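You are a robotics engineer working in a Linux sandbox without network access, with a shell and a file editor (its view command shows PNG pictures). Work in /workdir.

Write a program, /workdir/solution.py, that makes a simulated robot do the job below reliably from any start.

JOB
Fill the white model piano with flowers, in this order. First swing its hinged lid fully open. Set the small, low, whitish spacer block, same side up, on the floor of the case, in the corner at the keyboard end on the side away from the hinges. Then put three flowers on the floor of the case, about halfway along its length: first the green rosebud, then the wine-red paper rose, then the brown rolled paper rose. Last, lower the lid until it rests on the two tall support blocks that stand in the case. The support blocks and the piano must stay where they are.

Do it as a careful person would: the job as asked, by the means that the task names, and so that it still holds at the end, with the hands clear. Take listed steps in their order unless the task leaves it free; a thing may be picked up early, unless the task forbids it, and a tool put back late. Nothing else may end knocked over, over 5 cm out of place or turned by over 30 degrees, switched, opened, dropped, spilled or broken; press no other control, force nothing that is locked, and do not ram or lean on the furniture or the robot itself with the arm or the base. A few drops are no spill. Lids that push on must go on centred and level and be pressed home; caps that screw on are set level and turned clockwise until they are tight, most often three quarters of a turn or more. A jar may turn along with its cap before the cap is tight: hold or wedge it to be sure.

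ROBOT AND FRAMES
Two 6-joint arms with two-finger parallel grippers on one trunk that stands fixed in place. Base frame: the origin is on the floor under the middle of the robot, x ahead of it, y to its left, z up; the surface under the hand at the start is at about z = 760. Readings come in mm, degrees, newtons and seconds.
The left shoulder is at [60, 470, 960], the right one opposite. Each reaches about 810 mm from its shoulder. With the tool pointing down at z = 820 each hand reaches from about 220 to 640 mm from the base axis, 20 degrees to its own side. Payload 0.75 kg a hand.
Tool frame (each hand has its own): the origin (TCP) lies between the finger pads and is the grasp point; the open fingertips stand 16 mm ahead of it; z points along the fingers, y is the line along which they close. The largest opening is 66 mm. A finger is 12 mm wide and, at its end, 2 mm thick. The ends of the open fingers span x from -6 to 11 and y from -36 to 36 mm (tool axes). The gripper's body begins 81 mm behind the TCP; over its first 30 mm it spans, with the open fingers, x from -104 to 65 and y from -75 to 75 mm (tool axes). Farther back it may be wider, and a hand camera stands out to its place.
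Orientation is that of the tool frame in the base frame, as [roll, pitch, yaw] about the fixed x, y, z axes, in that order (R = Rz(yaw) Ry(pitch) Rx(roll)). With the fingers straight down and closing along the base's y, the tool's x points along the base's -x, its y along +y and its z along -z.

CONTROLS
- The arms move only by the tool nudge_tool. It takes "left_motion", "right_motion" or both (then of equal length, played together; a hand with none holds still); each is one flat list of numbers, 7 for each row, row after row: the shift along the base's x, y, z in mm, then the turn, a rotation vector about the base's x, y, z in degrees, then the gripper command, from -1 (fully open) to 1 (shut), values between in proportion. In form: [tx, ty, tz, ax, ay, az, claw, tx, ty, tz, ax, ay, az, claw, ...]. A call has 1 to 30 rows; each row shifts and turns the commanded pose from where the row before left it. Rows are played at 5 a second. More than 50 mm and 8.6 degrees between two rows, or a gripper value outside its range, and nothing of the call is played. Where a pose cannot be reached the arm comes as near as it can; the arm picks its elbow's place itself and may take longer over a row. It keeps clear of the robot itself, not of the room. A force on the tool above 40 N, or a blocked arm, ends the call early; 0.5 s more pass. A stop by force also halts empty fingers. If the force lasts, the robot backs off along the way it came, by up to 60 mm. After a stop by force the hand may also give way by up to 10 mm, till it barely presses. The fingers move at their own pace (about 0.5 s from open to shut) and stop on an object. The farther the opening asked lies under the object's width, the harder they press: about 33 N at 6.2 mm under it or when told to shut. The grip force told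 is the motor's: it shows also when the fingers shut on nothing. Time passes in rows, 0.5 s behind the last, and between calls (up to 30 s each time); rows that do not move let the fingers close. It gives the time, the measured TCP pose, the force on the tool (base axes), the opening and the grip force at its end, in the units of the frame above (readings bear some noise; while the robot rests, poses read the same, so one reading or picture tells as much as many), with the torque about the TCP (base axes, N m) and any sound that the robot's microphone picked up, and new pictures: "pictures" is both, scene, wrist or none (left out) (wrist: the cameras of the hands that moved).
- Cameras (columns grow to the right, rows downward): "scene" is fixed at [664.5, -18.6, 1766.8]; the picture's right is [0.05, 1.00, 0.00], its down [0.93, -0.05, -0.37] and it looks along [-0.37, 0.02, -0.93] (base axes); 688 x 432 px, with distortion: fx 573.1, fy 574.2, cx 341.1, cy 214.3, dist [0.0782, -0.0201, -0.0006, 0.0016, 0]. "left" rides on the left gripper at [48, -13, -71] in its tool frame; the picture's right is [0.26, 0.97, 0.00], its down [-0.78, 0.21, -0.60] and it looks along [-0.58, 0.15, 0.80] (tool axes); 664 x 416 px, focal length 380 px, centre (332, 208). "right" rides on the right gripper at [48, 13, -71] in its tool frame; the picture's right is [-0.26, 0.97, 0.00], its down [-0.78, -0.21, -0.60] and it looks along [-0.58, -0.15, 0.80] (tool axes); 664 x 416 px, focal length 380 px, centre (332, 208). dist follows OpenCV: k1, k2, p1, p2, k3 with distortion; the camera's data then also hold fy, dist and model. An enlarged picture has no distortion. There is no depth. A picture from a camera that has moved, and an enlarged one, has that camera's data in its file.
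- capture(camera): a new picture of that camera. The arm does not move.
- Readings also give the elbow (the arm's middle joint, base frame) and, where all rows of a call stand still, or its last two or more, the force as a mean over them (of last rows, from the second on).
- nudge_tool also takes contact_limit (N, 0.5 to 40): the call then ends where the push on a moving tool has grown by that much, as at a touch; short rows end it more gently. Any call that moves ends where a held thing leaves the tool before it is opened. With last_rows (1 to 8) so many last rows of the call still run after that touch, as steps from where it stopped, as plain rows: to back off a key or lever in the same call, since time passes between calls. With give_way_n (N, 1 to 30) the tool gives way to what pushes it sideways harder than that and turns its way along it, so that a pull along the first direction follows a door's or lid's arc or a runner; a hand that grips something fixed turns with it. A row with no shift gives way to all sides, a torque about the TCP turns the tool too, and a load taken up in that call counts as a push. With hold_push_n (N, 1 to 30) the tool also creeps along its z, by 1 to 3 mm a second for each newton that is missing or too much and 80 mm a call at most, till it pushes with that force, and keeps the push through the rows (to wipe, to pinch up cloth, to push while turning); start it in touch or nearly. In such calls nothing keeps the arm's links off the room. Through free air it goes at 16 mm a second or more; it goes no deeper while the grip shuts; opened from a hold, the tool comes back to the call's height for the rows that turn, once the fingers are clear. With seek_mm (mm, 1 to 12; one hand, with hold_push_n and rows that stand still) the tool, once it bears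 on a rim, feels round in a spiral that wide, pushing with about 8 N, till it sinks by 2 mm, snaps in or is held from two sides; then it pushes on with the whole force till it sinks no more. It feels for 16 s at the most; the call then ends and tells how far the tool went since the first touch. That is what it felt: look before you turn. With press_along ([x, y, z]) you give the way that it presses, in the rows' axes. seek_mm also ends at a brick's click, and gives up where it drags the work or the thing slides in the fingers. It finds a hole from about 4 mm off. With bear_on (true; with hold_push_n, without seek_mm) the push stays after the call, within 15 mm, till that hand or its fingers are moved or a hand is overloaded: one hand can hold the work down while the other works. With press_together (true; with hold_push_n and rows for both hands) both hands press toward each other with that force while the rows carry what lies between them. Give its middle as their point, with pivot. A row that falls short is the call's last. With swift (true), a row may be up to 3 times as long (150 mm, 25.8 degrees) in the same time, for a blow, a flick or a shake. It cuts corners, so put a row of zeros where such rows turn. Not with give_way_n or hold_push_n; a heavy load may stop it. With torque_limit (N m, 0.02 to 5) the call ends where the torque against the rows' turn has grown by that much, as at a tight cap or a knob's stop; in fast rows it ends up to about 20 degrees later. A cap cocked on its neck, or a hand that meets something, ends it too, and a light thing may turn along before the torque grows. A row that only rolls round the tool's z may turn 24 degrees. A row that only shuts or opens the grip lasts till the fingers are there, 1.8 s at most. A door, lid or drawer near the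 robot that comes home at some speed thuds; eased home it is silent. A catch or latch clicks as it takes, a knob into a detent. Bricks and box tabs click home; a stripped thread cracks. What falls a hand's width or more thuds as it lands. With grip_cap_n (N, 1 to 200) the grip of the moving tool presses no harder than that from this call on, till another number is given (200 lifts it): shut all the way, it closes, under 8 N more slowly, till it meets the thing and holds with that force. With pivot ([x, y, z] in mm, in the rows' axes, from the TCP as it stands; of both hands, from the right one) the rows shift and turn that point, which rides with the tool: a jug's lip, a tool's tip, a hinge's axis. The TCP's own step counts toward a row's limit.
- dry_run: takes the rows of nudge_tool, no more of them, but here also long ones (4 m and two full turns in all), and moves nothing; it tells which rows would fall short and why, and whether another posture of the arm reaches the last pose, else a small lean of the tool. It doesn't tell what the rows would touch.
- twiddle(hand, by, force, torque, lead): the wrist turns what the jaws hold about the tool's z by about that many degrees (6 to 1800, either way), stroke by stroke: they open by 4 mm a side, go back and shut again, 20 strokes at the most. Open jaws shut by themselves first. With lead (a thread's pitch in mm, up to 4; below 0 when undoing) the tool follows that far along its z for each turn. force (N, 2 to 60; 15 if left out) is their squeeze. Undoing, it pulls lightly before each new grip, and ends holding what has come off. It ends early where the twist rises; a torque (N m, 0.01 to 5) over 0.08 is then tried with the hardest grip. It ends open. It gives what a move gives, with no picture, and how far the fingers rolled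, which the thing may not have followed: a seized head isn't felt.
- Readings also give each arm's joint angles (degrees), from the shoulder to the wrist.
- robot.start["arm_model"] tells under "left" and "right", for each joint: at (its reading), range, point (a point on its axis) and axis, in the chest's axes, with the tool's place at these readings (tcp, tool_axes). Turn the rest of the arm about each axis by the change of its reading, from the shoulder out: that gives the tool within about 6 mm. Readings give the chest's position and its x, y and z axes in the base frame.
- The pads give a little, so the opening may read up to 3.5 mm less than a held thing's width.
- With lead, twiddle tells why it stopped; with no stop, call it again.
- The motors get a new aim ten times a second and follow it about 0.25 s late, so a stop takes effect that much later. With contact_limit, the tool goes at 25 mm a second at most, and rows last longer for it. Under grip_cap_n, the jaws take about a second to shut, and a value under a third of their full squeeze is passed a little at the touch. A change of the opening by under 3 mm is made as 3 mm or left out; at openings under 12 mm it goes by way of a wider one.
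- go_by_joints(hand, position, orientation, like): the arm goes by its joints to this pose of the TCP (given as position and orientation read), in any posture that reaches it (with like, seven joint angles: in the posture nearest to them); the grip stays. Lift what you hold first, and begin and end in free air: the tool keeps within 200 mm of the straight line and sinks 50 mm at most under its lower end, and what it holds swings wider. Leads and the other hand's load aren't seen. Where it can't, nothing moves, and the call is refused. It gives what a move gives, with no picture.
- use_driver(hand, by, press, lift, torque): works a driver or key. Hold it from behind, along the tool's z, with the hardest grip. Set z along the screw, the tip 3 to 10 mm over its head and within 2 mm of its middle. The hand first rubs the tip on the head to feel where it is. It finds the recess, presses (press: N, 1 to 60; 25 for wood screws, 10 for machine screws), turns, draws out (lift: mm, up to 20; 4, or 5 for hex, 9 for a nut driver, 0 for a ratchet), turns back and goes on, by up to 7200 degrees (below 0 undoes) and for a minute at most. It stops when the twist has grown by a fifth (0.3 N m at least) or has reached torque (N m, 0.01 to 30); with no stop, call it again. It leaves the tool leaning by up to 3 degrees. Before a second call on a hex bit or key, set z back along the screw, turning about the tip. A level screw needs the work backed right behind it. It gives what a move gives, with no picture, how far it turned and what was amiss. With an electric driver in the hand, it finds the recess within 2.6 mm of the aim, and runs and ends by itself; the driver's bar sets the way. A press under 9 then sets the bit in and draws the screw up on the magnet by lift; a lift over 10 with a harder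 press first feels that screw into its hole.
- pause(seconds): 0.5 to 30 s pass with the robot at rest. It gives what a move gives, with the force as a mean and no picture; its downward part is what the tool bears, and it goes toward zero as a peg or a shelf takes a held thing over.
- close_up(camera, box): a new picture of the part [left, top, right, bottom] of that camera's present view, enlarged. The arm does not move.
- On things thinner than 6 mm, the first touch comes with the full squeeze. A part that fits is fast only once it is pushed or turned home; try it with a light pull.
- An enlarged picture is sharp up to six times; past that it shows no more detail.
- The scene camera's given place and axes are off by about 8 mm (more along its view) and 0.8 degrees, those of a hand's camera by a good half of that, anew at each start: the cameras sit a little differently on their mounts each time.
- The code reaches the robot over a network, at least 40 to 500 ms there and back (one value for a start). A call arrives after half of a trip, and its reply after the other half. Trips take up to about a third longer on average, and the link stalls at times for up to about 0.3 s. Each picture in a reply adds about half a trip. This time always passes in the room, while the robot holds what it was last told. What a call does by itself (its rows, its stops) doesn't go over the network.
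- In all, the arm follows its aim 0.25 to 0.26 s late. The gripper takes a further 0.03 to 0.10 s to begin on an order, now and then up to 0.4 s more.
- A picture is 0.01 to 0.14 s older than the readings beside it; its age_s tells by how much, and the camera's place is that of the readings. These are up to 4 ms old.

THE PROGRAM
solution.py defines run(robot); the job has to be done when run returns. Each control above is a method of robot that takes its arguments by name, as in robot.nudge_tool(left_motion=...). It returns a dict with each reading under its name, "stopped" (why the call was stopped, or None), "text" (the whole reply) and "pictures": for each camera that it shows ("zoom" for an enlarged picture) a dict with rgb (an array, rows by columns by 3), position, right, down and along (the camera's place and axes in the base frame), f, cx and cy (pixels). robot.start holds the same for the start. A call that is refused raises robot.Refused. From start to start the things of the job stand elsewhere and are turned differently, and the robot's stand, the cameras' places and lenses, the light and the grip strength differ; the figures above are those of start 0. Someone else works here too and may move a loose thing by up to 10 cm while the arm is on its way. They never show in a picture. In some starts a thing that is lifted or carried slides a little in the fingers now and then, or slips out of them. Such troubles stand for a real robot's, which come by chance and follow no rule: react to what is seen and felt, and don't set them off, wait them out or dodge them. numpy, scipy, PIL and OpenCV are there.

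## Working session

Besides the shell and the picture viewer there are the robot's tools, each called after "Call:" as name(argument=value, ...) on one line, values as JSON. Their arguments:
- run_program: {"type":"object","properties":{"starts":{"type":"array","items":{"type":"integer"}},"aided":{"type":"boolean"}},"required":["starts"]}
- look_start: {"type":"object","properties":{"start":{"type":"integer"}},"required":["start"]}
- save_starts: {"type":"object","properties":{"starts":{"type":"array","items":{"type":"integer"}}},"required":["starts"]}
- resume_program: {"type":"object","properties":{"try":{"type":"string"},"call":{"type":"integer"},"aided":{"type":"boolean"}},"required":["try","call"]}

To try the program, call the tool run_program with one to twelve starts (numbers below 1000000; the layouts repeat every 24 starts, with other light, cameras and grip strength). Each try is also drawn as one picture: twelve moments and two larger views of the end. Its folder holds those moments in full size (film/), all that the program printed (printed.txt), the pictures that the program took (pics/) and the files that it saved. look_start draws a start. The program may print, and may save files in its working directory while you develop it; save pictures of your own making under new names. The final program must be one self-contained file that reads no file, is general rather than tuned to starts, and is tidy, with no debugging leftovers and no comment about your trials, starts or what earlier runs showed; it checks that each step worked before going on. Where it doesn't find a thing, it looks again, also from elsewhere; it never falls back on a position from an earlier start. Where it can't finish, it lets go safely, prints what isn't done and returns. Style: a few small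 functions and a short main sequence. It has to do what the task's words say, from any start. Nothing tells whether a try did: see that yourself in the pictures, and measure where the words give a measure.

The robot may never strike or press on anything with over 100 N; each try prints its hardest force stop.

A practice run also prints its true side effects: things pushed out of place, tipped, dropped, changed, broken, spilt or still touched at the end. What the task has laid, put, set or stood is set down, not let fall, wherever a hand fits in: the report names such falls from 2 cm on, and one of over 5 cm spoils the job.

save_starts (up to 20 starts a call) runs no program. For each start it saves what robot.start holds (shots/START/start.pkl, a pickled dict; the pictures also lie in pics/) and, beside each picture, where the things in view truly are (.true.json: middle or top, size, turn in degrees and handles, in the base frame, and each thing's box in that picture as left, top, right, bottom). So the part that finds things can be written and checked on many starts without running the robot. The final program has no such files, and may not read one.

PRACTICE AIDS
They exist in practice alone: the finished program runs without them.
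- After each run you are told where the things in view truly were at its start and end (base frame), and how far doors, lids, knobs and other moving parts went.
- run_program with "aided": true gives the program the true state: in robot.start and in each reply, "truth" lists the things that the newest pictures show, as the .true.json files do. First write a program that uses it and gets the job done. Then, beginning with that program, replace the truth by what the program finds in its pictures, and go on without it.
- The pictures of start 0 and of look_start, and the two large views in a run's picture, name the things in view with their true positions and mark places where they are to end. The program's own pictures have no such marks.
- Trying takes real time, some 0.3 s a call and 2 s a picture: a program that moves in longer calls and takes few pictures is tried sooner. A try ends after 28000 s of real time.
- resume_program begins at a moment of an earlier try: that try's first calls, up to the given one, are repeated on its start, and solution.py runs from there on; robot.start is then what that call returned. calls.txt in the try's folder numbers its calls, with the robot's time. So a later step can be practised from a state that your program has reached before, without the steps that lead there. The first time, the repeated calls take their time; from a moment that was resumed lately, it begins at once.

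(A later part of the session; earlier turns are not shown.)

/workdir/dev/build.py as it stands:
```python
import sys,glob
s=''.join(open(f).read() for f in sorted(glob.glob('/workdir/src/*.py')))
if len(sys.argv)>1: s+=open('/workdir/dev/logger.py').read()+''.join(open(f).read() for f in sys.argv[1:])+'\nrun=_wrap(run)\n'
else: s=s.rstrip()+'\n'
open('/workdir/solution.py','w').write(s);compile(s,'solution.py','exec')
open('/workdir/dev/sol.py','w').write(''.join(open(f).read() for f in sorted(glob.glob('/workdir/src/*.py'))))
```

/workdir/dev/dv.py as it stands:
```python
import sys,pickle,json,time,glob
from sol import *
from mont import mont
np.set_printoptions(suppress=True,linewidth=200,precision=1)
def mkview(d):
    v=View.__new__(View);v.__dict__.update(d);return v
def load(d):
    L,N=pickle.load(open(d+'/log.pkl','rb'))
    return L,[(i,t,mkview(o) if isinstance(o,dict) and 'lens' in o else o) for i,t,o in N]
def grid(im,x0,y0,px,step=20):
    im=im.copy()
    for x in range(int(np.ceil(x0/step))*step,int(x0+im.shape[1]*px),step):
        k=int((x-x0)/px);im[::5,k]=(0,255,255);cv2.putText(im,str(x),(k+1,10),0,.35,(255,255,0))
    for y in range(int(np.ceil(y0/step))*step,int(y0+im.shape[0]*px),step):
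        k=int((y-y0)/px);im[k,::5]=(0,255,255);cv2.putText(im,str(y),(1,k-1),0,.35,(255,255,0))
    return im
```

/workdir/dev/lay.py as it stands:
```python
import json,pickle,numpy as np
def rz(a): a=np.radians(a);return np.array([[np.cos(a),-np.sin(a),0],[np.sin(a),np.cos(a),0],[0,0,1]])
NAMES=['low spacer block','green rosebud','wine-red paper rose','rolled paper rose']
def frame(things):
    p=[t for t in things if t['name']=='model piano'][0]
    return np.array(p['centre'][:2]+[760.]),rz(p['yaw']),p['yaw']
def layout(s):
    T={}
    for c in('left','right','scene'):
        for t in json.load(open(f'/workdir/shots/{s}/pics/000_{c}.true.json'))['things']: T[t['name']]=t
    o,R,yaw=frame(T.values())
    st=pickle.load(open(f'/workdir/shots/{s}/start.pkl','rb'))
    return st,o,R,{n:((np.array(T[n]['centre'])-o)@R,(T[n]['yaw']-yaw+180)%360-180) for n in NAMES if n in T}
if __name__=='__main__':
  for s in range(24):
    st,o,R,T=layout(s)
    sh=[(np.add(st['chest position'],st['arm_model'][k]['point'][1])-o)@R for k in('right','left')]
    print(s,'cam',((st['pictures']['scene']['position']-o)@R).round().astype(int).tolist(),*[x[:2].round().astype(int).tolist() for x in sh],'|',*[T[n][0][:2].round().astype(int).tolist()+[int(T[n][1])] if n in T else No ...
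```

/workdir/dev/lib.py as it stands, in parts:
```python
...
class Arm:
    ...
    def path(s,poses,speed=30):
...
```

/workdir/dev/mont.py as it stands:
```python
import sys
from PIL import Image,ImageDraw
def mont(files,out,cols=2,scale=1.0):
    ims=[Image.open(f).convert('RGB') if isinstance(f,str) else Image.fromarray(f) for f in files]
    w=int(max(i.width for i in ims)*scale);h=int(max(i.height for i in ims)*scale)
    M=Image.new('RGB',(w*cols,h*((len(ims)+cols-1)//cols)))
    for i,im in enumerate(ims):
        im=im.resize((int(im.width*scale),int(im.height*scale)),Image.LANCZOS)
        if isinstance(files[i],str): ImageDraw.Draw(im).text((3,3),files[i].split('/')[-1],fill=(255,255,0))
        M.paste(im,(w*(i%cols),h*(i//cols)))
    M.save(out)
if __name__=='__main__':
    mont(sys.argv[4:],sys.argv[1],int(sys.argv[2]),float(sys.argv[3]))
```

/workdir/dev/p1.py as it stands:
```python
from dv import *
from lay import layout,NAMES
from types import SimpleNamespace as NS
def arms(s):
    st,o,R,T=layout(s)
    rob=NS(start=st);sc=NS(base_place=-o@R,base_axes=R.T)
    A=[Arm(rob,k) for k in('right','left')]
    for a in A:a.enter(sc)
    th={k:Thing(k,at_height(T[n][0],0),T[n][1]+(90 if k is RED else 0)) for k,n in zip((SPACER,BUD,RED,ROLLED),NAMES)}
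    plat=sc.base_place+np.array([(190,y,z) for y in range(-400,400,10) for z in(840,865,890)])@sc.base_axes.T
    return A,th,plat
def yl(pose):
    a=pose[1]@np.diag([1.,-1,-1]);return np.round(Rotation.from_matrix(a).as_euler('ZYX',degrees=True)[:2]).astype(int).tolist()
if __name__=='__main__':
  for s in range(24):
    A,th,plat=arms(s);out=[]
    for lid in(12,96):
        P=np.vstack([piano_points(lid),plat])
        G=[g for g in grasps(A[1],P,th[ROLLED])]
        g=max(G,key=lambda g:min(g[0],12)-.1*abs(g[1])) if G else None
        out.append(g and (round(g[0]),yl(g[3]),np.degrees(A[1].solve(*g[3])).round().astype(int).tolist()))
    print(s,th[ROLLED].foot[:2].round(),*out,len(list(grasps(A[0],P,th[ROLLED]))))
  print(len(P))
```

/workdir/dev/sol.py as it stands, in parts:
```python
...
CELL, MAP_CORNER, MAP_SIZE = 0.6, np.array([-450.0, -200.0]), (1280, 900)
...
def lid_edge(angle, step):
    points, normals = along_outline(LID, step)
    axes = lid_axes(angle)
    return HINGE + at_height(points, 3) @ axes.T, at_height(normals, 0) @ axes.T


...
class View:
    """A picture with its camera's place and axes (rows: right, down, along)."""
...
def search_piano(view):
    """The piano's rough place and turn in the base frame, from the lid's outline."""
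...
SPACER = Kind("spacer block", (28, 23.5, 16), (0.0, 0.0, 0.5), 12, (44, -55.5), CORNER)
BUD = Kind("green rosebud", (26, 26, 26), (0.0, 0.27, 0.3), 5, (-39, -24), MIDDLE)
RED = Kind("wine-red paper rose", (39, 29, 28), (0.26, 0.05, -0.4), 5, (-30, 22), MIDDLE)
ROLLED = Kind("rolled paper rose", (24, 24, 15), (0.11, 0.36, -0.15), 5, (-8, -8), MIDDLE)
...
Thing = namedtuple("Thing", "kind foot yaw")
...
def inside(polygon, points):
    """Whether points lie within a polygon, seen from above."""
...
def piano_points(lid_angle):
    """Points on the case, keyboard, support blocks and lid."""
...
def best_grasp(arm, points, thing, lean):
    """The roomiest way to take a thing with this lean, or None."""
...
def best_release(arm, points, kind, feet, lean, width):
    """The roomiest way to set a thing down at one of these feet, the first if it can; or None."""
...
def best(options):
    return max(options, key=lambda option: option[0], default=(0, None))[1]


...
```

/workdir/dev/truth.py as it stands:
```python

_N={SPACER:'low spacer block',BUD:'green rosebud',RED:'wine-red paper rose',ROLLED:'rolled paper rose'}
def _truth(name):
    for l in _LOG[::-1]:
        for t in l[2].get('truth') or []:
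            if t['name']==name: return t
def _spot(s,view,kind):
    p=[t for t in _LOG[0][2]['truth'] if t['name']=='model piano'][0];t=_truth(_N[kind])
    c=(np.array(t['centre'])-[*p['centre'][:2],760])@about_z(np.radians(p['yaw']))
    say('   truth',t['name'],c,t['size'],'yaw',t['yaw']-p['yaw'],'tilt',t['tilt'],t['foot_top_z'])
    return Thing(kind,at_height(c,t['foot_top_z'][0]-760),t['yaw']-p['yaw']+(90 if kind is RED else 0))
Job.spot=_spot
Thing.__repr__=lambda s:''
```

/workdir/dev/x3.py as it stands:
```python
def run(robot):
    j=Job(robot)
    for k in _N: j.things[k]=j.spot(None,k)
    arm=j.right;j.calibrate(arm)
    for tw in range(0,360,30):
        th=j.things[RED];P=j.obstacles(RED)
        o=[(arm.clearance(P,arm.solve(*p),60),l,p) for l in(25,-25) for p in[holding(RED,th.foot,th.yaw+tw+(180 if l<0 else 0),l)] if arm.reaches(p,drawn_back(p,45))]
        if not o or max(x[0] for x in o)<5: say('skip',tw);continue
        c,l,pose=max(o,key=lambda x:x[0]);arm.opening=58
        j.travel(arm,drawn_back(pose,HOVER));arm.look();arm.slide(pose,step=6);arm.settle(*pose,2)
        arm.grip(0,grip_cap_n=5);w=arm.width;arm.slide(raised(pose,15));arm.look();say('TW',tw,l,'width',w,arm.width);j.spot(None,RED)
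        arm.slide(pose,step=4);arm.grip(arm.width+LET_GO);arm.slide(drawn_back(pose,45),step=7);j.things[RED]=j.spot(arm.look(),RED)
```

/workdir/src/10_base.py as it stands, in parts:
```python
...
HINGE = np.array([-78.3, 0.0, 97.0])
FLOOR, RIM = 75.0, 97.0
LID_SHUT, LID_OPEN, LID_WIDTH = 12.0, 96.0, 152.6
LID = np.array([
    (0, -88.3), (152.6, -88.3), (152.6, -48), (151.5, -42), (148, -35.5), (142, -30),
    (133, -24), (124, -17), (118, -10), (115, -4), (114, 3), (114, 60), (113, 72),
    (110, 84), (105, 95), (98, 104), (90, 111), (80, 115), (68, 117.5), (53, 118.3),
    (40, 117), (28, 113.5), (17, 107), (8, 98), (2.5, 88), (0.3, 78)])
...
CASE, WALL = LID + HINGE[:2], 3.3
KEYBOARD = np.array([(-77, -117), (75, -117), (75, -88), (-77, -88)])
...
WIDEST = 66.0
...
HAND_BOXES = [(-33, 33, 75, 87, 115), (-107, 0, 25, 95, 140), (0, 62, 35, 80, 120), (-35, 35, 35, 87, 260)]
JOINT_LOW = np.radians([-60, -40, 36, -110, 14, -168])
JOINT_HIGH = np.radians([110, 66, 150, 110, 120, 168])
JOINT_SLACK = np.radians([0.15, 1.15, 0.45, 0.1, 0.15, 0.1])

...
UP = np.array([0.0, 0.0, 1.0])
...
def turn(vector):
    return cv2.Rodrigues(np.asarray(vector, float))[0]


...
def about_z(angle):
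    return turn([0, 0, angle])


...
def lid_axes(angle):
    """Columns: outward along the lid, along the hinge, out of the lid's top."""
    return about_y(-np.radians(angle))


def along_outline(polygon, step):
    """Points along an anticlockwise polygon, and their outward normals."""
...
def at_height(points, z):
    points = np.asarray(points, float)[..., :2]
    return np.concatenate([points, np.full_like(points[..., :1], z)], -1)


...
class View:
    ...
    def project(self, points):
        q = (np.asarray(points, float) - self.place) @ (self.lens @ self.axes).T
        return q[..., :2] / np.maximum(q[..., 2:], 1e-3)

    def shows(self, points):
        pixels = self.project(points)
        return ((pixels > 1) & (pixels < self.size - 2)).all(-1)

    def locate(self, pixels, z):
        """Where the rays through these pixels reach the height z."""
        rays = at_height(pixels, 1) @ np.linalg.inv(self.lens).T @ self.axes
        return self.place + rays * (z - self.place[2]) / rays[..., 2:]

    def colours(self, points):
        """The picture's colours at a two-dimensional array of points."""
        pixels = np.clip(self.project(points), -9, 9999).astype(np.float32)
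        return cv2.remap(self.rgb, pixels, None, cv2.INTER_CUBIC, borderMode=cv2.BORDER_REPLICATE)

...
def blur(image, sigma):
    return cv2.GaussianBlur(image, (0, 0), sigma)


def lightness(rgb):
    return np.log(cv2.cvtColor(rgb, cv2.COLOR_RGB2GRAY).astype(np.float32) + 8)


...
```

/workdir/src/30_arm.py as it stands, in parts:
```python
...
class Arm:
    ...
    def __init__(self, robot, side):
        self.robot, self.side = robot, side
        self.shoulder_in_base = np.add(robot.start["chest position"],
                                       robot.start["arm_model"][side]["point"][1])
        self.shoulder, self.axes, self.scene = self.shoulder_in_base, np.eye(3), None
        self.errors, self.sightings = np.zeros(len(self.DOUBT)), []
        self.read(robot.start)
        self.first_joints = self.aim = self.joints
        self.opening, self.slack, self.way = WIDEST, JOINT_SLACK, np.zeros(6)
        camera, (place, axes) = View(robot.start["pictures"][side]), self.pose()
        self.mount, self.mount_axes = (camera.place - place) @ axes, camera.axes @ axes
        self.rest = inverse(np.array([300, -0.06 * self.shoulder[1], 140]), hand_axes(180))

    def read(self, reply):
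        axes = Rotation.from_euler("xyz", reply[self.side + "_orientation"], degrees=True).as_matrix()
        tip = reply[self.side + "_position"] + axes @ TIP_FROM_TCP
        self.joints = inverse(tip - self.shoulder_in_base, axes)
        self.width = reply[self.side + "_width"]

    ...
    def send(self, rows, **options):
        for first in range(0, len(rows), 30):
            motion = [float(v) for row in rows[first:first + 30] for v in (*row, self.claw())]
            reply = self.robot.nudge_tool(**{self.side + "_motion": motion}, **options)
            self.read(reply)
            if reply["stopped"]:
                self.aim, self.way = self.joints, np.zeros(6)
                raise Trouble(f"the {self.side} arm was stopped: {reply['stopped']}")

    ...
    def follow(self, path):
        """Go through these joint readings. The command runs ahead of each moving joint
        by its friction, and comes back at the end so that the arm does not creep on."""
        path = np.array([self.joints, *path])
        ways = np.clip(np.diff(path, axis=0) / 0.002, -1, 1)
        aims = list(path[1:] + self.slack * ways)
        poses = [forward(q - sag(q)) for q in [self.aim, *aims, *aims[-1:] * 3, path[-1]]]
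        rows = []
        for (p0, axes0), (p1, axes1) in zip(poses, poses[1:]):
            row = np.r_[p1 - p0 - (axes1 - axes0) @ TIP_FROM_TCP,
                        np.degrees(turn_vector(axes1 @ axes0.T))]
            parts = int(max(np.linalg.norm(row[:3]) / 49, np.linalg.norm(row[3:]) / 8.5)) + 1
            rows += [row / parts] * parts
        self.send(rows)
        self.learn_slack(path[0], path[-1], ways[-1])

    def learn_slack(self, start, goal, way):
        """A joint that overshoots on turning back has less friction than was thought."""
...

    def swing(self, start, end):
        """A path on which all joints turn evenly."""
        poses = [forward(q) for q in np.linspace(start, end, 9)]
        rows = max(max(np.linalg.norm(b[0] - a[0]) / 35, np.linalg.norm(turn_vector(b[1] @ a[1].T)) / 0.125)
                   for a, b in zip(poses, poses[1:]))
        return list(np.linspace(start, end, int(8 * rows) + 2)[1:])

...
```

```bash
cd /workdir && python3 - <<'E'
p='/workdir/src/30_arm.py';s=open(p).read()
a=s.index('        self.learn_slack(path[0]');b=s.index('    def swing(')
s=s[:a]+'''        slid = (np.abs(ways[-1]) == 1) & ((self.joints - path[0]) * ways[-1] > 0.001)
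        self.aim = np.where(slid, self.joints, path[-1])

'''+s[b:]
s=s.replace('self.opening, self.slack, self.way = WIDEST, JOINT_SLACK, np.zeros(6)','self.opening = WIDEST').replace('self.slack * ways','JOINT_SLACK * ways').replace('self.aim, self.way = self.joints, np.zeros(6)','self.aim = self.joints')
open(p,'w').write(s)
p='/workdir/src/10_base.py';s=open(p).read()
s=s.replace('[0.15, 1.15, 0.45, 0.1, 0.15, 0.1]','[0.12, 1.05, 0.45, 0.14, 0.22, 0.18]')
open(p,'w').write(s)
E
cat > src/25_sight.py <<'E'
# ---------------------------------------------------------------- seeing things

def in_sight(view, points, lid_angle):
    """Whether the view shows these points, which lie over the table or in the case, past the piano."""
    rays, shown = view.place - points, view.shows(points)

    def at_level(z):
        return points + rays * (z - points[..., 2:]) / rays[..., 2:]

    if points[..., 2].mean() > FLOOR:
        shown &= inside(CASE, points) & inside(CASE, at_level(RIM))
    else:
        for outline, z in ((CASE, RIM), (CASE, FLOOR), (CASE, 50), (KEYBOARD, FLOOR), (KEYBOARD, 50)):
            if view.place[2] > z + 5:
                shown &= ~inside(outline * 1.03, at_level(z))
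    eye, spots = (view.place - HINGE) @ lid_axes(lid_angle), (points - HINGE) @ lid_axes(lid_angle)
    share = spots[..., 2:] / (spots[..., 2:] - eye[2])
    return shown & ~(inside(LID, spots + share * (eye - spots)) & (spots[..., 2] * eye[2] < 0))


def tints(rgb, sigma=1.5):
    """Redness, yellowness and lightness."""
    red, green, blue = cv2.split(np.log(blur(rgb.astype(np.float32), sigma) + 8))
    return np.dstack([red - green, green - blue, green])


def find_flower(view, kind, foot, reach, lid_angle):
    """The round patch near foot that is most like the flower: (likeness, Thing)."""
    middle, hue = foot + UP * kind.size[2] / 2, np.array(kind.tint[:2])
    for half in (reach + 22, 30):
        ray = (middle - view.place) / np.linalg.norm(middle - view.place)
        facing = turn(np.cross(ray, UP) / np.sinc(np.arccos(-ray[2]) / np.pi))[:, :2]
        offsets = np.mgrid[-half:half + 1, -half:half + 1].T
        grid, radii = middle + offsets @ facing.T, np.linalg.norm(offsets, axis=2)
        level = view.locate(view.project(grid), middle[2])
        shown = in_sight(view, level, lid_angle)
        if shown.sum() < 900:
            return 0, None
        tint = tints(view.colours(grid))
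        ground = shown & (tint[..., 2] > np.percentile(tint[shown, 2], 70) - 0.6) & (radii > 17)
        tint -= np.median(tint[ground if ground.any() else shown], axis=0)
        like = shown * np.clip(tint[..., :2] @ hue / (hue @ hue) * 3 - 0.6, 0, 1)
        disc, ring = radii <= 12, (radii > 16) & (radii < 22)
        pattern = (disc / disc.sum() - 2 * ring / ring.sum())[half - 22:half + 23, half - 22:half + 23]
        score = cv2.filter2D(like, -1, pattern) * (np.abs(offsets).max(2) <= half - 22)
        apart = np.linalg.norm(offsets - offsets.reshape(-1, 2)[score.argmax()], axis=2)
        body = (apart < 20) & (like > 0.5)
        if score.max() < 0.15 or body.sum() < 100:
            return 0, None
        hull = cv2.convexHull(level[body][:, :2].astype(np.float32))
        moments = cv2.moments(hull)
        middle = np.array([moments["m10"] / moments["m00"], moments["m01"] / moments["m00"], middle[2]])
    yaw = np.degrees(np.arctan2(2 * moments["mu11"], moments["mu20"] - moments["mu02"])) / 2
    mean = tint[shown & (apart < 11)].mean(0)
    return score.max(), Thing(kind, at_height(middle, foot[2]), yaw), mean, body.sum()


def find_spacer(view, kind, foot, reach, lid_angle):
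    """The rectangle near foot that is most like the spacer's smooth top: (likeness, Thing)."""
    (length, width, height), yaw = kind.size, 0
    for cell, span, twists in ((1.0, reach, range(0, 180, 6)), (0.5, 3, np.r_[-6:7:1.5, 84:97:1.5])):
        half, options = round((1.42 * span + 18) / cell), []
        offsets = cell * np.mgrid[-half:half + 1, -half:half + 1].T
        for angle in yaw + np.array(twists):
            grid = foot + at_height(offsets, height) @ about_z(np.radians(angle)).T
            light = blur(lightness(view.colours(grid)), 0.8)
            down, across = np.abs(np.gradient(light))
            a, b = round(length / 2 / cell), round(width / 2 / cell)
            ends = cv2.blur(across, (1, 2 * b - 5))
            sides = cv2.blur(down, (2 * a - 5, 1))
            rough = cv2.blur(across + down, (2 * a - 7, 2 * b - 7))
            edges = np.array([np.roll(ends, a, 1), np.roll(ends, -a, 1), np.roll(sides, b, 0), np.roll(sides, -b, 0)])
            score = np.sqrt(np.sqrt(np.abs(edges.prod(0)))) / (rough + 0.01)
            score *= np.abs(grid - foot)[..., :2].max(2) <= span
            options.append((score.max(), grid.reshape(-1, 3)[score.argmax()], angle))
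        score, top, yaw = max(options, key=lambda option: option[0])
        foot = at_height(top, foot[2])
    return score * in_sight(view, top[None], lid_angle)[0], Thing(kind, foot, yaw), 0, 0


def lid_angle_in(view):
    """The lid's angle at which its outline lies best on the edges in the view."""
    slopes = np.dstack(np.gradient(blur(lightness(view.rgb), 1.2))[::-1])
    outline, normals = along_outline(LID, 2)
    outline, along = outline[outline[:, 0] > 40], (normals @ [[0, 1], [-1, 0]])[outline[:, 0] > 40]
    angles, scores = np.arange(LID_SHUT - 4, LID_OPEN + 4, 0.25), []
    for angle in angles:
        score = 0
        for face in (0, 3):
            points, onward = (HINGE + at_height(p, face) @ lid_axes(angle).T for p in (outline, outline + along))
            shown = view.shows(points)
            pixels = view.project(points[shown])
            across = (view.project(onward[shown]) - pixels) @ [[0, 1], [-1, 0]]
            columns, rows = np.round(pixels).astype(int).T
            steepness = np.abs((slopes[rows, columns] * across).sum(1)) / np.linalg.norm(across, axis=1)
            score += np.sqrt(steepness).sum() / len(outline)
        scores.append(score)
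    return angles[np.argmax(scores)], angles, np.array(scores)


E
python3 dev/build.py dev/truth.py dev/x3.py; cd dev; cat > d1.py <<'E'
from dv import *
NM={'low spacer block':SPACER,'green rosebud':BUD,'wine-red paper rose':RED,'rolled paper rose':ROLLED}
def cases(run):
    """(index, tag, view, lid, {kind:(foot,yaw)}) for each kept picture, with the latest truth"""
    L,N=load(run);p=[t for t in L[0][2]['truth'] if t['name']=='model piano'][0]
    V={i:(t,v) for i,t,v in N if t in('wrist','zoom') and L[i][2].get('pictures') and (t=='zoom')==('zoom' in L[i][2]['pictures'])}
    Z=[v for i,t,v in N if t=='zoom'];T={};lid=12
    for i,l in enumerate(L):
        now=set()
        for t in l[2].get('truth') or []:
            if t['name']=='piano lid': lid=t['now']
            if t['name'] in NM:
                c=(np.array(t['centre'])-[*p['centre'][:2],760])@about_z(np.radians(p['yaw']))
                T[NM[t['name']]]=(at_height(c,t['foot_top_z'][0]-760),t['yaw']-p['yaw']+(90 if NM[t['name']] is RED else 0));now.add(NM[t['name']])
        if i in V:
            t,v=V[i]
            if t=='zoom': v.place,v.axes=Z[-1].place,Z[-1].axes
            yield i,t,v,lid,{k:T[k] for k in T if k in now}
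if __name__=='__main__':
  np.set_printoptions(precision=2)
  for run in sys.argv[1:]:
    for i,t,v,lid,T in cases(run):
        for k,(f,yaw) in T.items():
            c=f+UP*k.size[2]/2
            if f[2] not in(0,75) or not in_sight(v,c[None]+[[0,0,0],[9,9,0],[-9,9,0],[9,-9,0],[-9,-9,0]],lid).all(): continue
            if t=='wrist' and not(np.linalg.norm(v.project(c)-(325,75))<50 and np.linalg.norm(c-v.place)<170): continue
            t0=time.time();r=(find_spacer if k is SPACER else find_flower)(v,k,f+[8,-7,0],30,lid)
            if r[1] is None: print(i,t,k.name[:6],f[2],'NONE');continue
            print(i,t,k.name[:6],int(f[2]),round(r[0],2),(r[1].foot-f)[:2].round(1),round((r[1].yaw-yaw+90)%180-90) if k in(SPACER,RED) else '',*r[2:],round(time.time()-t0,2))
E
python3 d1.py ../runs/011_start3 ../runs/012_start6 ../runs/012_start11 | sort -s -k3,3 -k2,2 | sed 's/  */ /g'
```

```text
76 wrist green 0 0.98 [-1.3 2.6] [-0.01 0.32 0.23] 668 0.02
5 zoom green 0 0.99 [-1.9 2.3] [-0.02 0.31 0.18] 657 0.02
74 zoom green 0 0.99 [-1.9 2.3] [-0.01 0.3 0.17] 659 0.02
93 zoom green 75 1.0 [-0.8 1.2] [ 0.02 0.31 -0.19] 614 0.01
112 zoom green 75 0.99 [-0.9 1.5] [ 0.01 0.3 -0.17] 620 0.01
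134 zoom green 75 0.93 [-0.8 1.5] [ 0.01 0.3 -0.18] 622 0.01
135 zoom green 75 0.91 [-0.9 1.8] [ 0.01 0.33 -0.14] 646 0.01
4 zoom green 0 1.0 [-0.5 0.4] [0. 0.32 0.06] 646 0.02
5 zoom green 0 1.0 [-0.4 0.4] [-0. 0.32 0.04] 650 0.02
12 zoom green 0 1.0 [-0.5 0.3] [0. 0.32 0.06] 646 0.01
4 zoom green 0 0.98 [-1.6 2.2] [-0.01 0.3 0.09] 672 0.02
5 zoom green 0 0.98 [-1.6 2.3] [-0.01 0.3 0.07] 671 0.02
19 wrist rolled 0 0.83 [1.7 1. ] [ 0.16 0.38 -0.79] 369 0.01
115 wrist rolled 0 0.94 [-2.2 2.8] [ 0.12 0.36 -0.11] 450 0.02
132 wrist rolled 75 0.63 [-28.8 -6.9] [ 0.02 0.31 -0.09] 634 0.01
9 zoom rolled 0 0.94 [0.8 0. ] [ 0.08 0.23 -0.26] 439 0.02
10 zoom rolled 0 0.95 [0.6 0. ] [ 0.08 0.23 -0.28] 443 0.02
11 zoom rolled 0 0.95 [ 0.6 -0. ] [ 0.08 0.22 -0.23] 443 0.02
12 zoom rolled 0 0.95 [ 0.7 -0. ] [ 0.08 0.22 -0.23] 444 0.02
51 zoom rolled 0 0.84 [-0.3 1.2] [ 0.06 0.19 -0.25] 407 0.02
73 zoom rolled 0 0.86 [-0.3 1.3] [ 0.06 0.19 -0.26] 413 0.02
74 zoom rolled 0 0.88 [-0.2 1.3] [ 0.07 0.2 -0.3 ] 416 0.02
93 zoom rolled 0 0.85 [-0.3 1.2] [ 0.05 0.19 -0.25] 409 0.02
94 zoom rolled 0 0.88 [-0.2 1.4] [ 0.06 0.2 -0.29] 418 0.02
112 zoom rolled 0 0.85 [-0.3 1.2] [ 0.05 0.19 -0.25] 409 0.02
113 zoom rolled 0 0.87 [-0.2 1.2] [ 0.06 0.2 -0.28] 415 0.02
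134 zoom rolled 75 0.69 [1.3 1.2] [ 0.06 0.18 -0.53] 349 0.01
135 zoom rolled 75 0.75 [-0.1 0.7] [ 0.1 0.25 -0.64] 381 0.01
4 zoom rolled 0 0.44 [-0.1 -7.4] [ 0.09 0.26 -0.23] 705 0.01
7 zoom rolled 0 0.42 [-0.3 -7.1] [ 0.09 0.26 -0.29] 685 0.02
9 zoom rolled 0 0.44 [ 0. -7.1] [ 0.09 0.25 -0.26] 689 0.02
10 zoom rolled 0 0.42 [-0. -7.4] [ 0.09 0.27 -0.24] 711 0.02
11 zoom rolled 0 0.42 [ 0.1 -7.5] [ 0.09 0.27 -0.25] 711 0.01
12 zoom rolled 0 0.42 [ 0.2 -7.1] [ 0.09 0.26 -0.27] 687 0.01
9 zoom rolled 0 0.95 [-0.1 2.1] [ 0.09 0.23 -0.2 ] 456 0.02
11 zoom rolled 0 0.95 [-0.2 2.3] [ 0.09 0.23 -0.18] 457 0.02
54 wrist spacer 0 15.82 [-0.8 1.2] 0 0 0 0.09
71 wrist spacer 75 9.09 [-1. 1.5] 0 0 0 0.09
4 zoom spacer 0 20.63 [-1.2 1. ] 0 0 0 0.11
5 zoom spacer 0 20.71 [-0.8 1.2] 0 0 0 0.1
6 zoom spacer 0 20.79 [-0.8 1.2] 0 0 0 0.11
7 zoom spacer 0 21.35 [-1.2 1. ] 0 0 0 0.09
51 zoom spacer 0 20.45 [-1.2 1. ] 0 0 0 0.09
52 zoom spacer 0 20.45 [-1.2 1. ] 0 0 0 0.09
73 zoom spacer 75 13.15 [-0.5 1.5] 0 0 0 0.1
74 zoom spacer 75 12.54 [0. 2.] 1 0 0 0.09
93 zoom spacer 75 13.16 [-0.5 1.5] 0 0 0 0.09
94 zoom spacer 75 12.45 [-0.5 2. ] 1 0 0 0.09
112 zoom spacer 75 13.13 [-0.5 1.5] 0 0 0 0.09
113 zoom spacer 75 12.51 [-0.5 2. ] 1 0 0 0.09
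134 zoom spacer 75 13.26 [-0.5 1.5] 0 0 0 0.08
135 zoom spacer 75 3.64 [-0.5 1.8] 2 0 0 0.09
4 zoom spacer 0 18.75 [ 0.1 -0.4] -1 0 0 0.08
6 zoom spacer 0 19.27 [ 0.5 -0.1] 0 0 0 0.08
7 zoom spacer 0 18.74 [ 0.5 -0.1] 0 0 0 0.08
8 zoom spacer 0 18.98 [ 0.5 -0.1] 0 0 0 0.08
10 zoom spacer 0 18.77 [ 0.5 -0.1] 0 0 0 0.08
4 zoom spacer 0 15.76 [-0.1 1.4] -1 0 0 0.08
5 zoom spacer 0 15.85 [-0.1 1.4] 0 0 0 0.07
6 zoom spacer 0 16.14 [-0.1 1.4] -1 0 0 0.08
7 zoom spacer 0 16.51 [-0.1 1.4] -1 0 0 0.08
8 zoom spacer 0 15.33 [-0.1 1.4] 0 0 0 0.08
96 wrist wine-r 0 0.83 [2.8 2.7] 4 [ 0.22 0.05 -0.51] 415 0.01
19 wrist wine-r 0 0.92 [ 1.1 -1.3] 85 [ 0.32 0.06 -0.77] 708 0.02
43 wrist wine-r 0 0.84 [0.9 0.4] 5 [ 0.24 0.06 -0.49] 495 0.02
51 wrist wine-r 0 0.85 [0.5 0.6] 7 [ 0.23 0.06 -0.51] 471 0.02
54 wrist wine-r 0 0.81 [2.6 2.6] 7 [ 0.21 0.06 -0.58] 405 0.02
62 wrist wine-r 0 0.81 [2. 2.2] 6 [ 0.21 0.06 -0.56] 404 0.02
64 wrist wine-r 0 0.76 [0.2 3.8] 31 [ 0.23 0.06 -0.74] 362 0.02
72 wrist wine-r 0 0.75 [1. 3.9] 24 [ 0.22 0.05 -0.67] 355 0.02
20 wrist wine-r 0 0.89 [-0.6 0.1] 7 [ 0.28 0.08 -0.48] 511 0.02
28 wrist wine-r 0 0.9 [-1.3 0.1] 5 [ 0.28 0.07 -0.48] 517 0.02
30 wrist wine-r 0 0.85 [ 0.9 -1.6] 13 [ 0.25 0.08 -0.46] 427 0.01
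39 wrist wine-r 0 0.87 [ 0.5 -1.9] 9 [ 0.25 0.08 -0.48] 441 0.02
41 wrist wine-r 0 0.86 [-2.3 0.2] 6 [ 0.26 0.06 -0.4 ] 473 0.01
49 wrist wine-r 0 0.88 [-2.2 0.6] 8 [ 0.27 0.06 -0.54] 506 0.01
51 wrist wine-r 0 0.89 [-2.2 0.4] 8 [ 0.27 0.06 -0.49] 495 0.01
59 wrist wine-r 0 0.9 [-2.1 0.5] 7 [ 0.27 0.06 -0.54] 504 0.02
5 zoom wine-r 0 0.89 [-0.4 0.5] 9 [ 0.26 0.05 -0.53] 487 0.02
6 zoom wine-r 0 0.89 [-0.5 0.5] 9 [ 0.26 0.05 -0.55] 487 0.02
52 zoom wine-r 0 0.89 [-0.5 0.5] 10 [ 0.26 0.05 -0.53] 483 0.02
74 zoom wine-r 0 0.89 [-0.5 0.5] 9 [ 0.26 0.05 -0.54] 483 0.02
94 zoom wine-r 0 0.89 [-0.5 0.5] 10 [ 0.26 0.05 -0.53] 488 0.02
112 zoom wine-r 75 0.94 [ 0.9 -1.1] 10 [ 0.28 0.07 -0.97] 521 0.01
134 zoom wine-r 75 0.94 [ 0.9 -1.1] 10 [ 0.28 0.07 -0.94] 524 0.01
135 zoom wine-r 75 0.94 [ 1. -1.1] 9 [ 0.3 0.07 -0.9 ] 545 0.01
4 zoom wine-r 0 0.85 [-0.2 0.2] 5 [ 0.24 0.06 -0.57] 451 0.02
5 zoom wine-r 0 0.86 [-0.1 -0. ] 5 [ 0.24 0.06 -0.61] 459 0.02
6 zoom wine-r 0 0.86 [-0.2 -0. ] 6 [ 0.24 0.06 -0.6 ] 454 0.02
7 zoom wine-r 0 0.86 [-0.3 0.1] 4 [ 0.24 0.06 -0.61] 456 0.02
8 zoom wine-r 0 0.86 [-0.3 0.1] 4 [ 0.25 0.06 -0.58] 452 0.02
10 zoom wine-r 0 0.86 [-0.1 0.1] 7 [ 0.24 0.06 -0.6 ] 455 0.02
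5 zoom wine-r 0 0.94 [-2.6 0.3] 6 [ 0.29 0.05 -0.75] 588 0.02
6 zoom wine-r 0 0.94 [-2.7 0. ] 5 [ 0.28 0.05 -0.75] 597 0.02
```

```bash
cd /workdir/dev; cat > d2.py <<'E'
from d1 import *
for run in sys.argv[1:]:
    o=[]
    for i,t,v,lid,T in cases(run):
        sh=v.shows(lid_edge(lid,4)[0]).mean()
        if sh<(.9 if t=='zoom' else .5): continue
        t0=time.time();a,A,S=lid_angle_in(v);o.append(f'{i}{t[0]} {lid}>{a} ({S.max():.2f}/{S[np.abs(A-a)>10].max():.2f})')
    print(run,*o,round(time.time()-t0,2),sep=' | ')
E
python3 d2.py ../runs/010_start3 ../runs/011_start3 ../runs/012_start6 ../runs/012_start11
```

```text
../runs/010_start3 | 4z 11.9>14.25 (0.75/0.46) | 8z 11.9>13.5 (0.73/0.44) | 14w 11.9>11.5 (0.44/0.16) | 18w 11.9>11.75 (0.53/0.28) | 24w 60.3>61.75 (0.45/0.26) | 26w 48.6>47.5 (0.45/0.28) | 28w 84.4>84.25 (0.42/0.23) | 30w 87.4>87.25 (0.41/0.22) | 32w 93.8>93.5 (0.45/0.15) | 34w 93.6>93.25 (0.41/0.14) | 36w 96.0>96.25 (0.46/0.33) | 37z 96.0>96.25 (0.63/0.51) | 44z 96.0>96.25 (0.63/0.59) | 0.09
../runs/011_start3 | 4z 11.9>14.25 (0.75/0.46) | 8z 11.9>13.75 (0.73/0.44) | 14w 11.9>98.5 (0.24/0.19) | 16w 11.9>13.0 (0.31/0.27) | 17w 11.9>13.25 (0.32/0.27) | 19w 11.9>19.0 (0.19/0.15) | 25w 11.9>20.75 (0.13/0.11) | 37w 11.9>11.75 (0.44/0.17) | 42w 11.9>11.75 (0.54/0.23) | 46w 75.3>75.25 (0.49/0.23) | 49w 96.0>95.75 (0.36/0.35) | 51z 96.0>96.25 (0.62/0.59) | 73z 96.0>96.25 (0.62/0.60) | 93z 96.0>96.25 (0.62/0.59) | 112z 96.0>96.25 (0.63/0.60) | 123w 96.0>31.5 (0.15/0.08) | 132w 96.0>31.25 (0.14/0.08) | 134z 96.0>96.25 (0.63/0.60) | 138w 96.0>96.0 (0.45/0.26) | 142w 32.4>32.5 (0.50/0.37) | 146w 11.9>11.75 (0.53/0.26) | 148z 11.9>13.25 (0.73/0.46) | 0.09
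../runs/012_start6 | 14w 11.9>11.5 (0.41/0.22) | 30w 11.9>11.75 (0.49/0.35) | 37w 11.9>11.75 (0.26/0.03) | 41w 11.9>11.75 (0.35/0.30) | 0.08
../runs/012_start11 | 4z 11.9>13.25 (0.72/0.52) | 8z 11.9>13.0 (0.65/0.46) | 14w 11.9>12.0 (0.49/0.23) | 0.08
```

```bash
cd /workdir/dev; cat > d3.py <<'E'
from dv import *
from lay import layout
def table_masks(view):
    grid = at_height(MAP_CORNER + 3 * np.indices((256, 180)).T, 0)
    tint, shown = tints(view.colours(grid), 0.8), in_sight(view, grid, LID_SHUT)
    tint -= np.median(tint[shown & (np.linalg.norm(grid, axis=2) < 160)], axis=0)
    bare = (shown & (np.abs(tint[..., 0] + tint[..., 1]) < 0.17) & (np.abs(tint[..., 2]) < 0.7)).astype(np.uint8)
    disc=lambda n:cv2.getStructuringElement(cv2.MORPH_ELLIPSE, (n, n))
    bare=cv2.medianBlur(bare,3)
    top = cv2.morphologyEx(bare, cv2.MORPH_OPEN, disc(5))|(~shown&view.shows(grid))
    top = cv2.morphologyEx(top, cv2.MORPH_CLOSE, disc(25))
    return bare,top,view.colours(grid)
ims=[]
for s in range(24):
    st,o,R,T=layout(s);v=View(st['pictures']['scene'])
    origin,axes=search_piano(v);v.place,v.axes=(v.place-origin)@axes,v.axes@axes
    b,t,im=table_masks(v);im=im.copy()
    cv2.drawContours(im,cv2.findContours(b,cv2.RETR_LIST,1)[0],-1,(0,255,255),1)
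    cv2.drawContours(im,cv2.findContours(t,cv2.RETR_LIST,1)[0],-1,(255,0,0),1);ims.append(im)
mont(ims,'../view/a.png',6)
E
python3 d3.py
```

```text
(no output)
```

View /workdir/view/a.png

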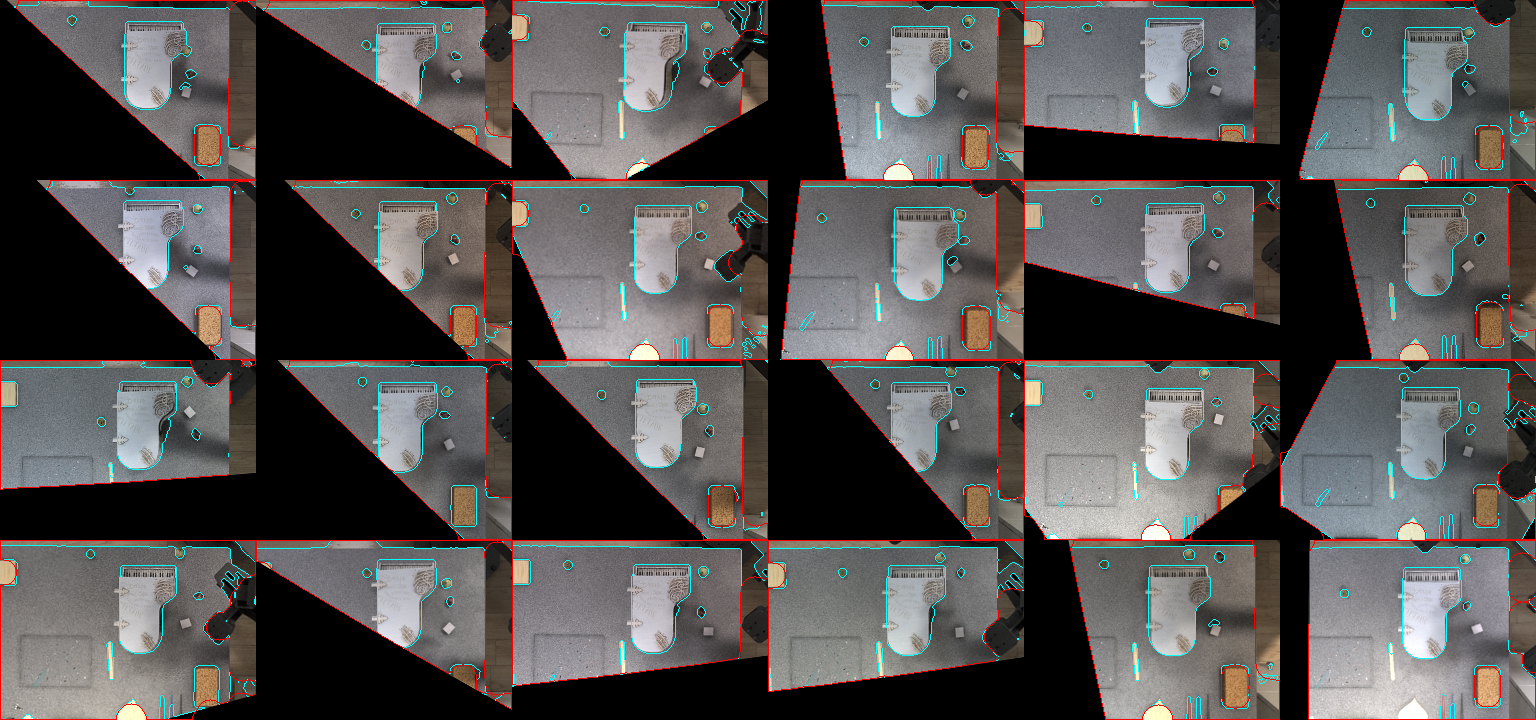

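```bash
cd /workdir/dev; cat > p4.py <<'E'
from p1 import *
import sol
sol.AMPLE=15
s=int(sys.argv[1]);A,th,plat=arms(s);P=np.vstack([piano_points(12),plat]);P2=np.vstack([piano_points(96),plat])
for y in(-150,-120,-90,-60):
    row=[]
    for x in(0,40,80,110,140,170,200):
        f=np.array([x,y,0.])
        if x<100 and y>-140: row.append(' '*20);continue
        b=best([(r.room-.15*abs(l),r) for l in range(-30,45,10) for r in[best_release(A[1],P,ROLLED,[f],l,24)] if r])
        g=best([(r.room,r) for l in(-20,20) for r in[best_grasp(A[0],P2,Thing(ROLLED,f,0),l)] if r])
        row.append(f'{b.room:3.0f} {b.yaw:4d} {b.lean:3d} R{g.room if g else -99:3.0f} | ' if b else ' '*20)
    print(f'{y:4d}',''.join(row))
E
(python3 p4.py 0 >/tmp/a1 & python3 p4.py 1 >/tmp/a2; wait; cat /tmp/a1 /tmp/a2)
```

```text
-150  15   60 -30 R  6 |  14   60 -30 R 23 |   6 -135  40 R 24 |  -6 -150  40 R 12 | -13 -165  40 R 14 |                                         
-120                                                             -13   30 -30 R 24 | -14 -165  40 R 19 |                                         
 -90                                                             -15   30 -30 R 21 |                                                             
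 -60                                                             -23 -135  40 R 21 |                                                             
-150  15   90 -30 R 13 |  14   60 -30 R 23 |   6 -135  40 R 24 |  -6   30 -30 R 30 | -13 -165  40 R 25 |                                         
-120                                                             -11 -135  40 R 24 |                                                             
 -90                                                             -14 -135  40 R 21 |                                                             
 -60                                                                                                                                             
```

```bash
cd /workdir; sed -i 's/np.radians(\[-60, -40, 36/np.radians([-110, -40, 36/' src/10_base.py; python3 dev/build.py dev/truth.py dev/x3.py; cd dev; (python3 p4.py 0 >/tmp/a1 & python3 p4.py 1 >/tmp/a2; wait; cat /tmp/a1 /tmp/a2)
```

```text
-150  15  105 -30 R  6 |  15   90 -20 R 23 |  15  -75  30 R 24 |  12  -90  10 R 12 |  11   15   0 R 14 |   8    0 -20 R 16 |   8    0 -30 R 11 | 
-120                                                              10  -45  30 R 24 |  11  -75  20 R 19 |   4 -120  20 R 20 |  11   15 -30 R 22 | 
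 -90                                                               2  120 -30 R 21 |  13  -75  30 R 27 |   7 -105  30 R 28 |   9   45 -30 R 30 | 
 -60                                                              -2  -75  40 R 21 |   5  -75  40 R 30 |   6  -90  40 R 30 |   9 -120  40 R 30 | 
-150  15   90 -30 R 13 |  15   90 -20 R 23 |  15   90 -20 R 24 |  15   90 -20 R 30 |  15  -75  20 R 25 |  15   45 -20 R 26 |  15 -150  30 R 30 | 
-120                                                              15  -75  40 R 24 |  15  -75  30 R 30 |  15 -105  30 R 30 |  15 -135  40 R 30 | 
 -90                                                              -1  -75  40 R 21 |  10  -90  40 R 30 |  11 -105  40 R 30 |                     
 -60                                                                                                                                             
```

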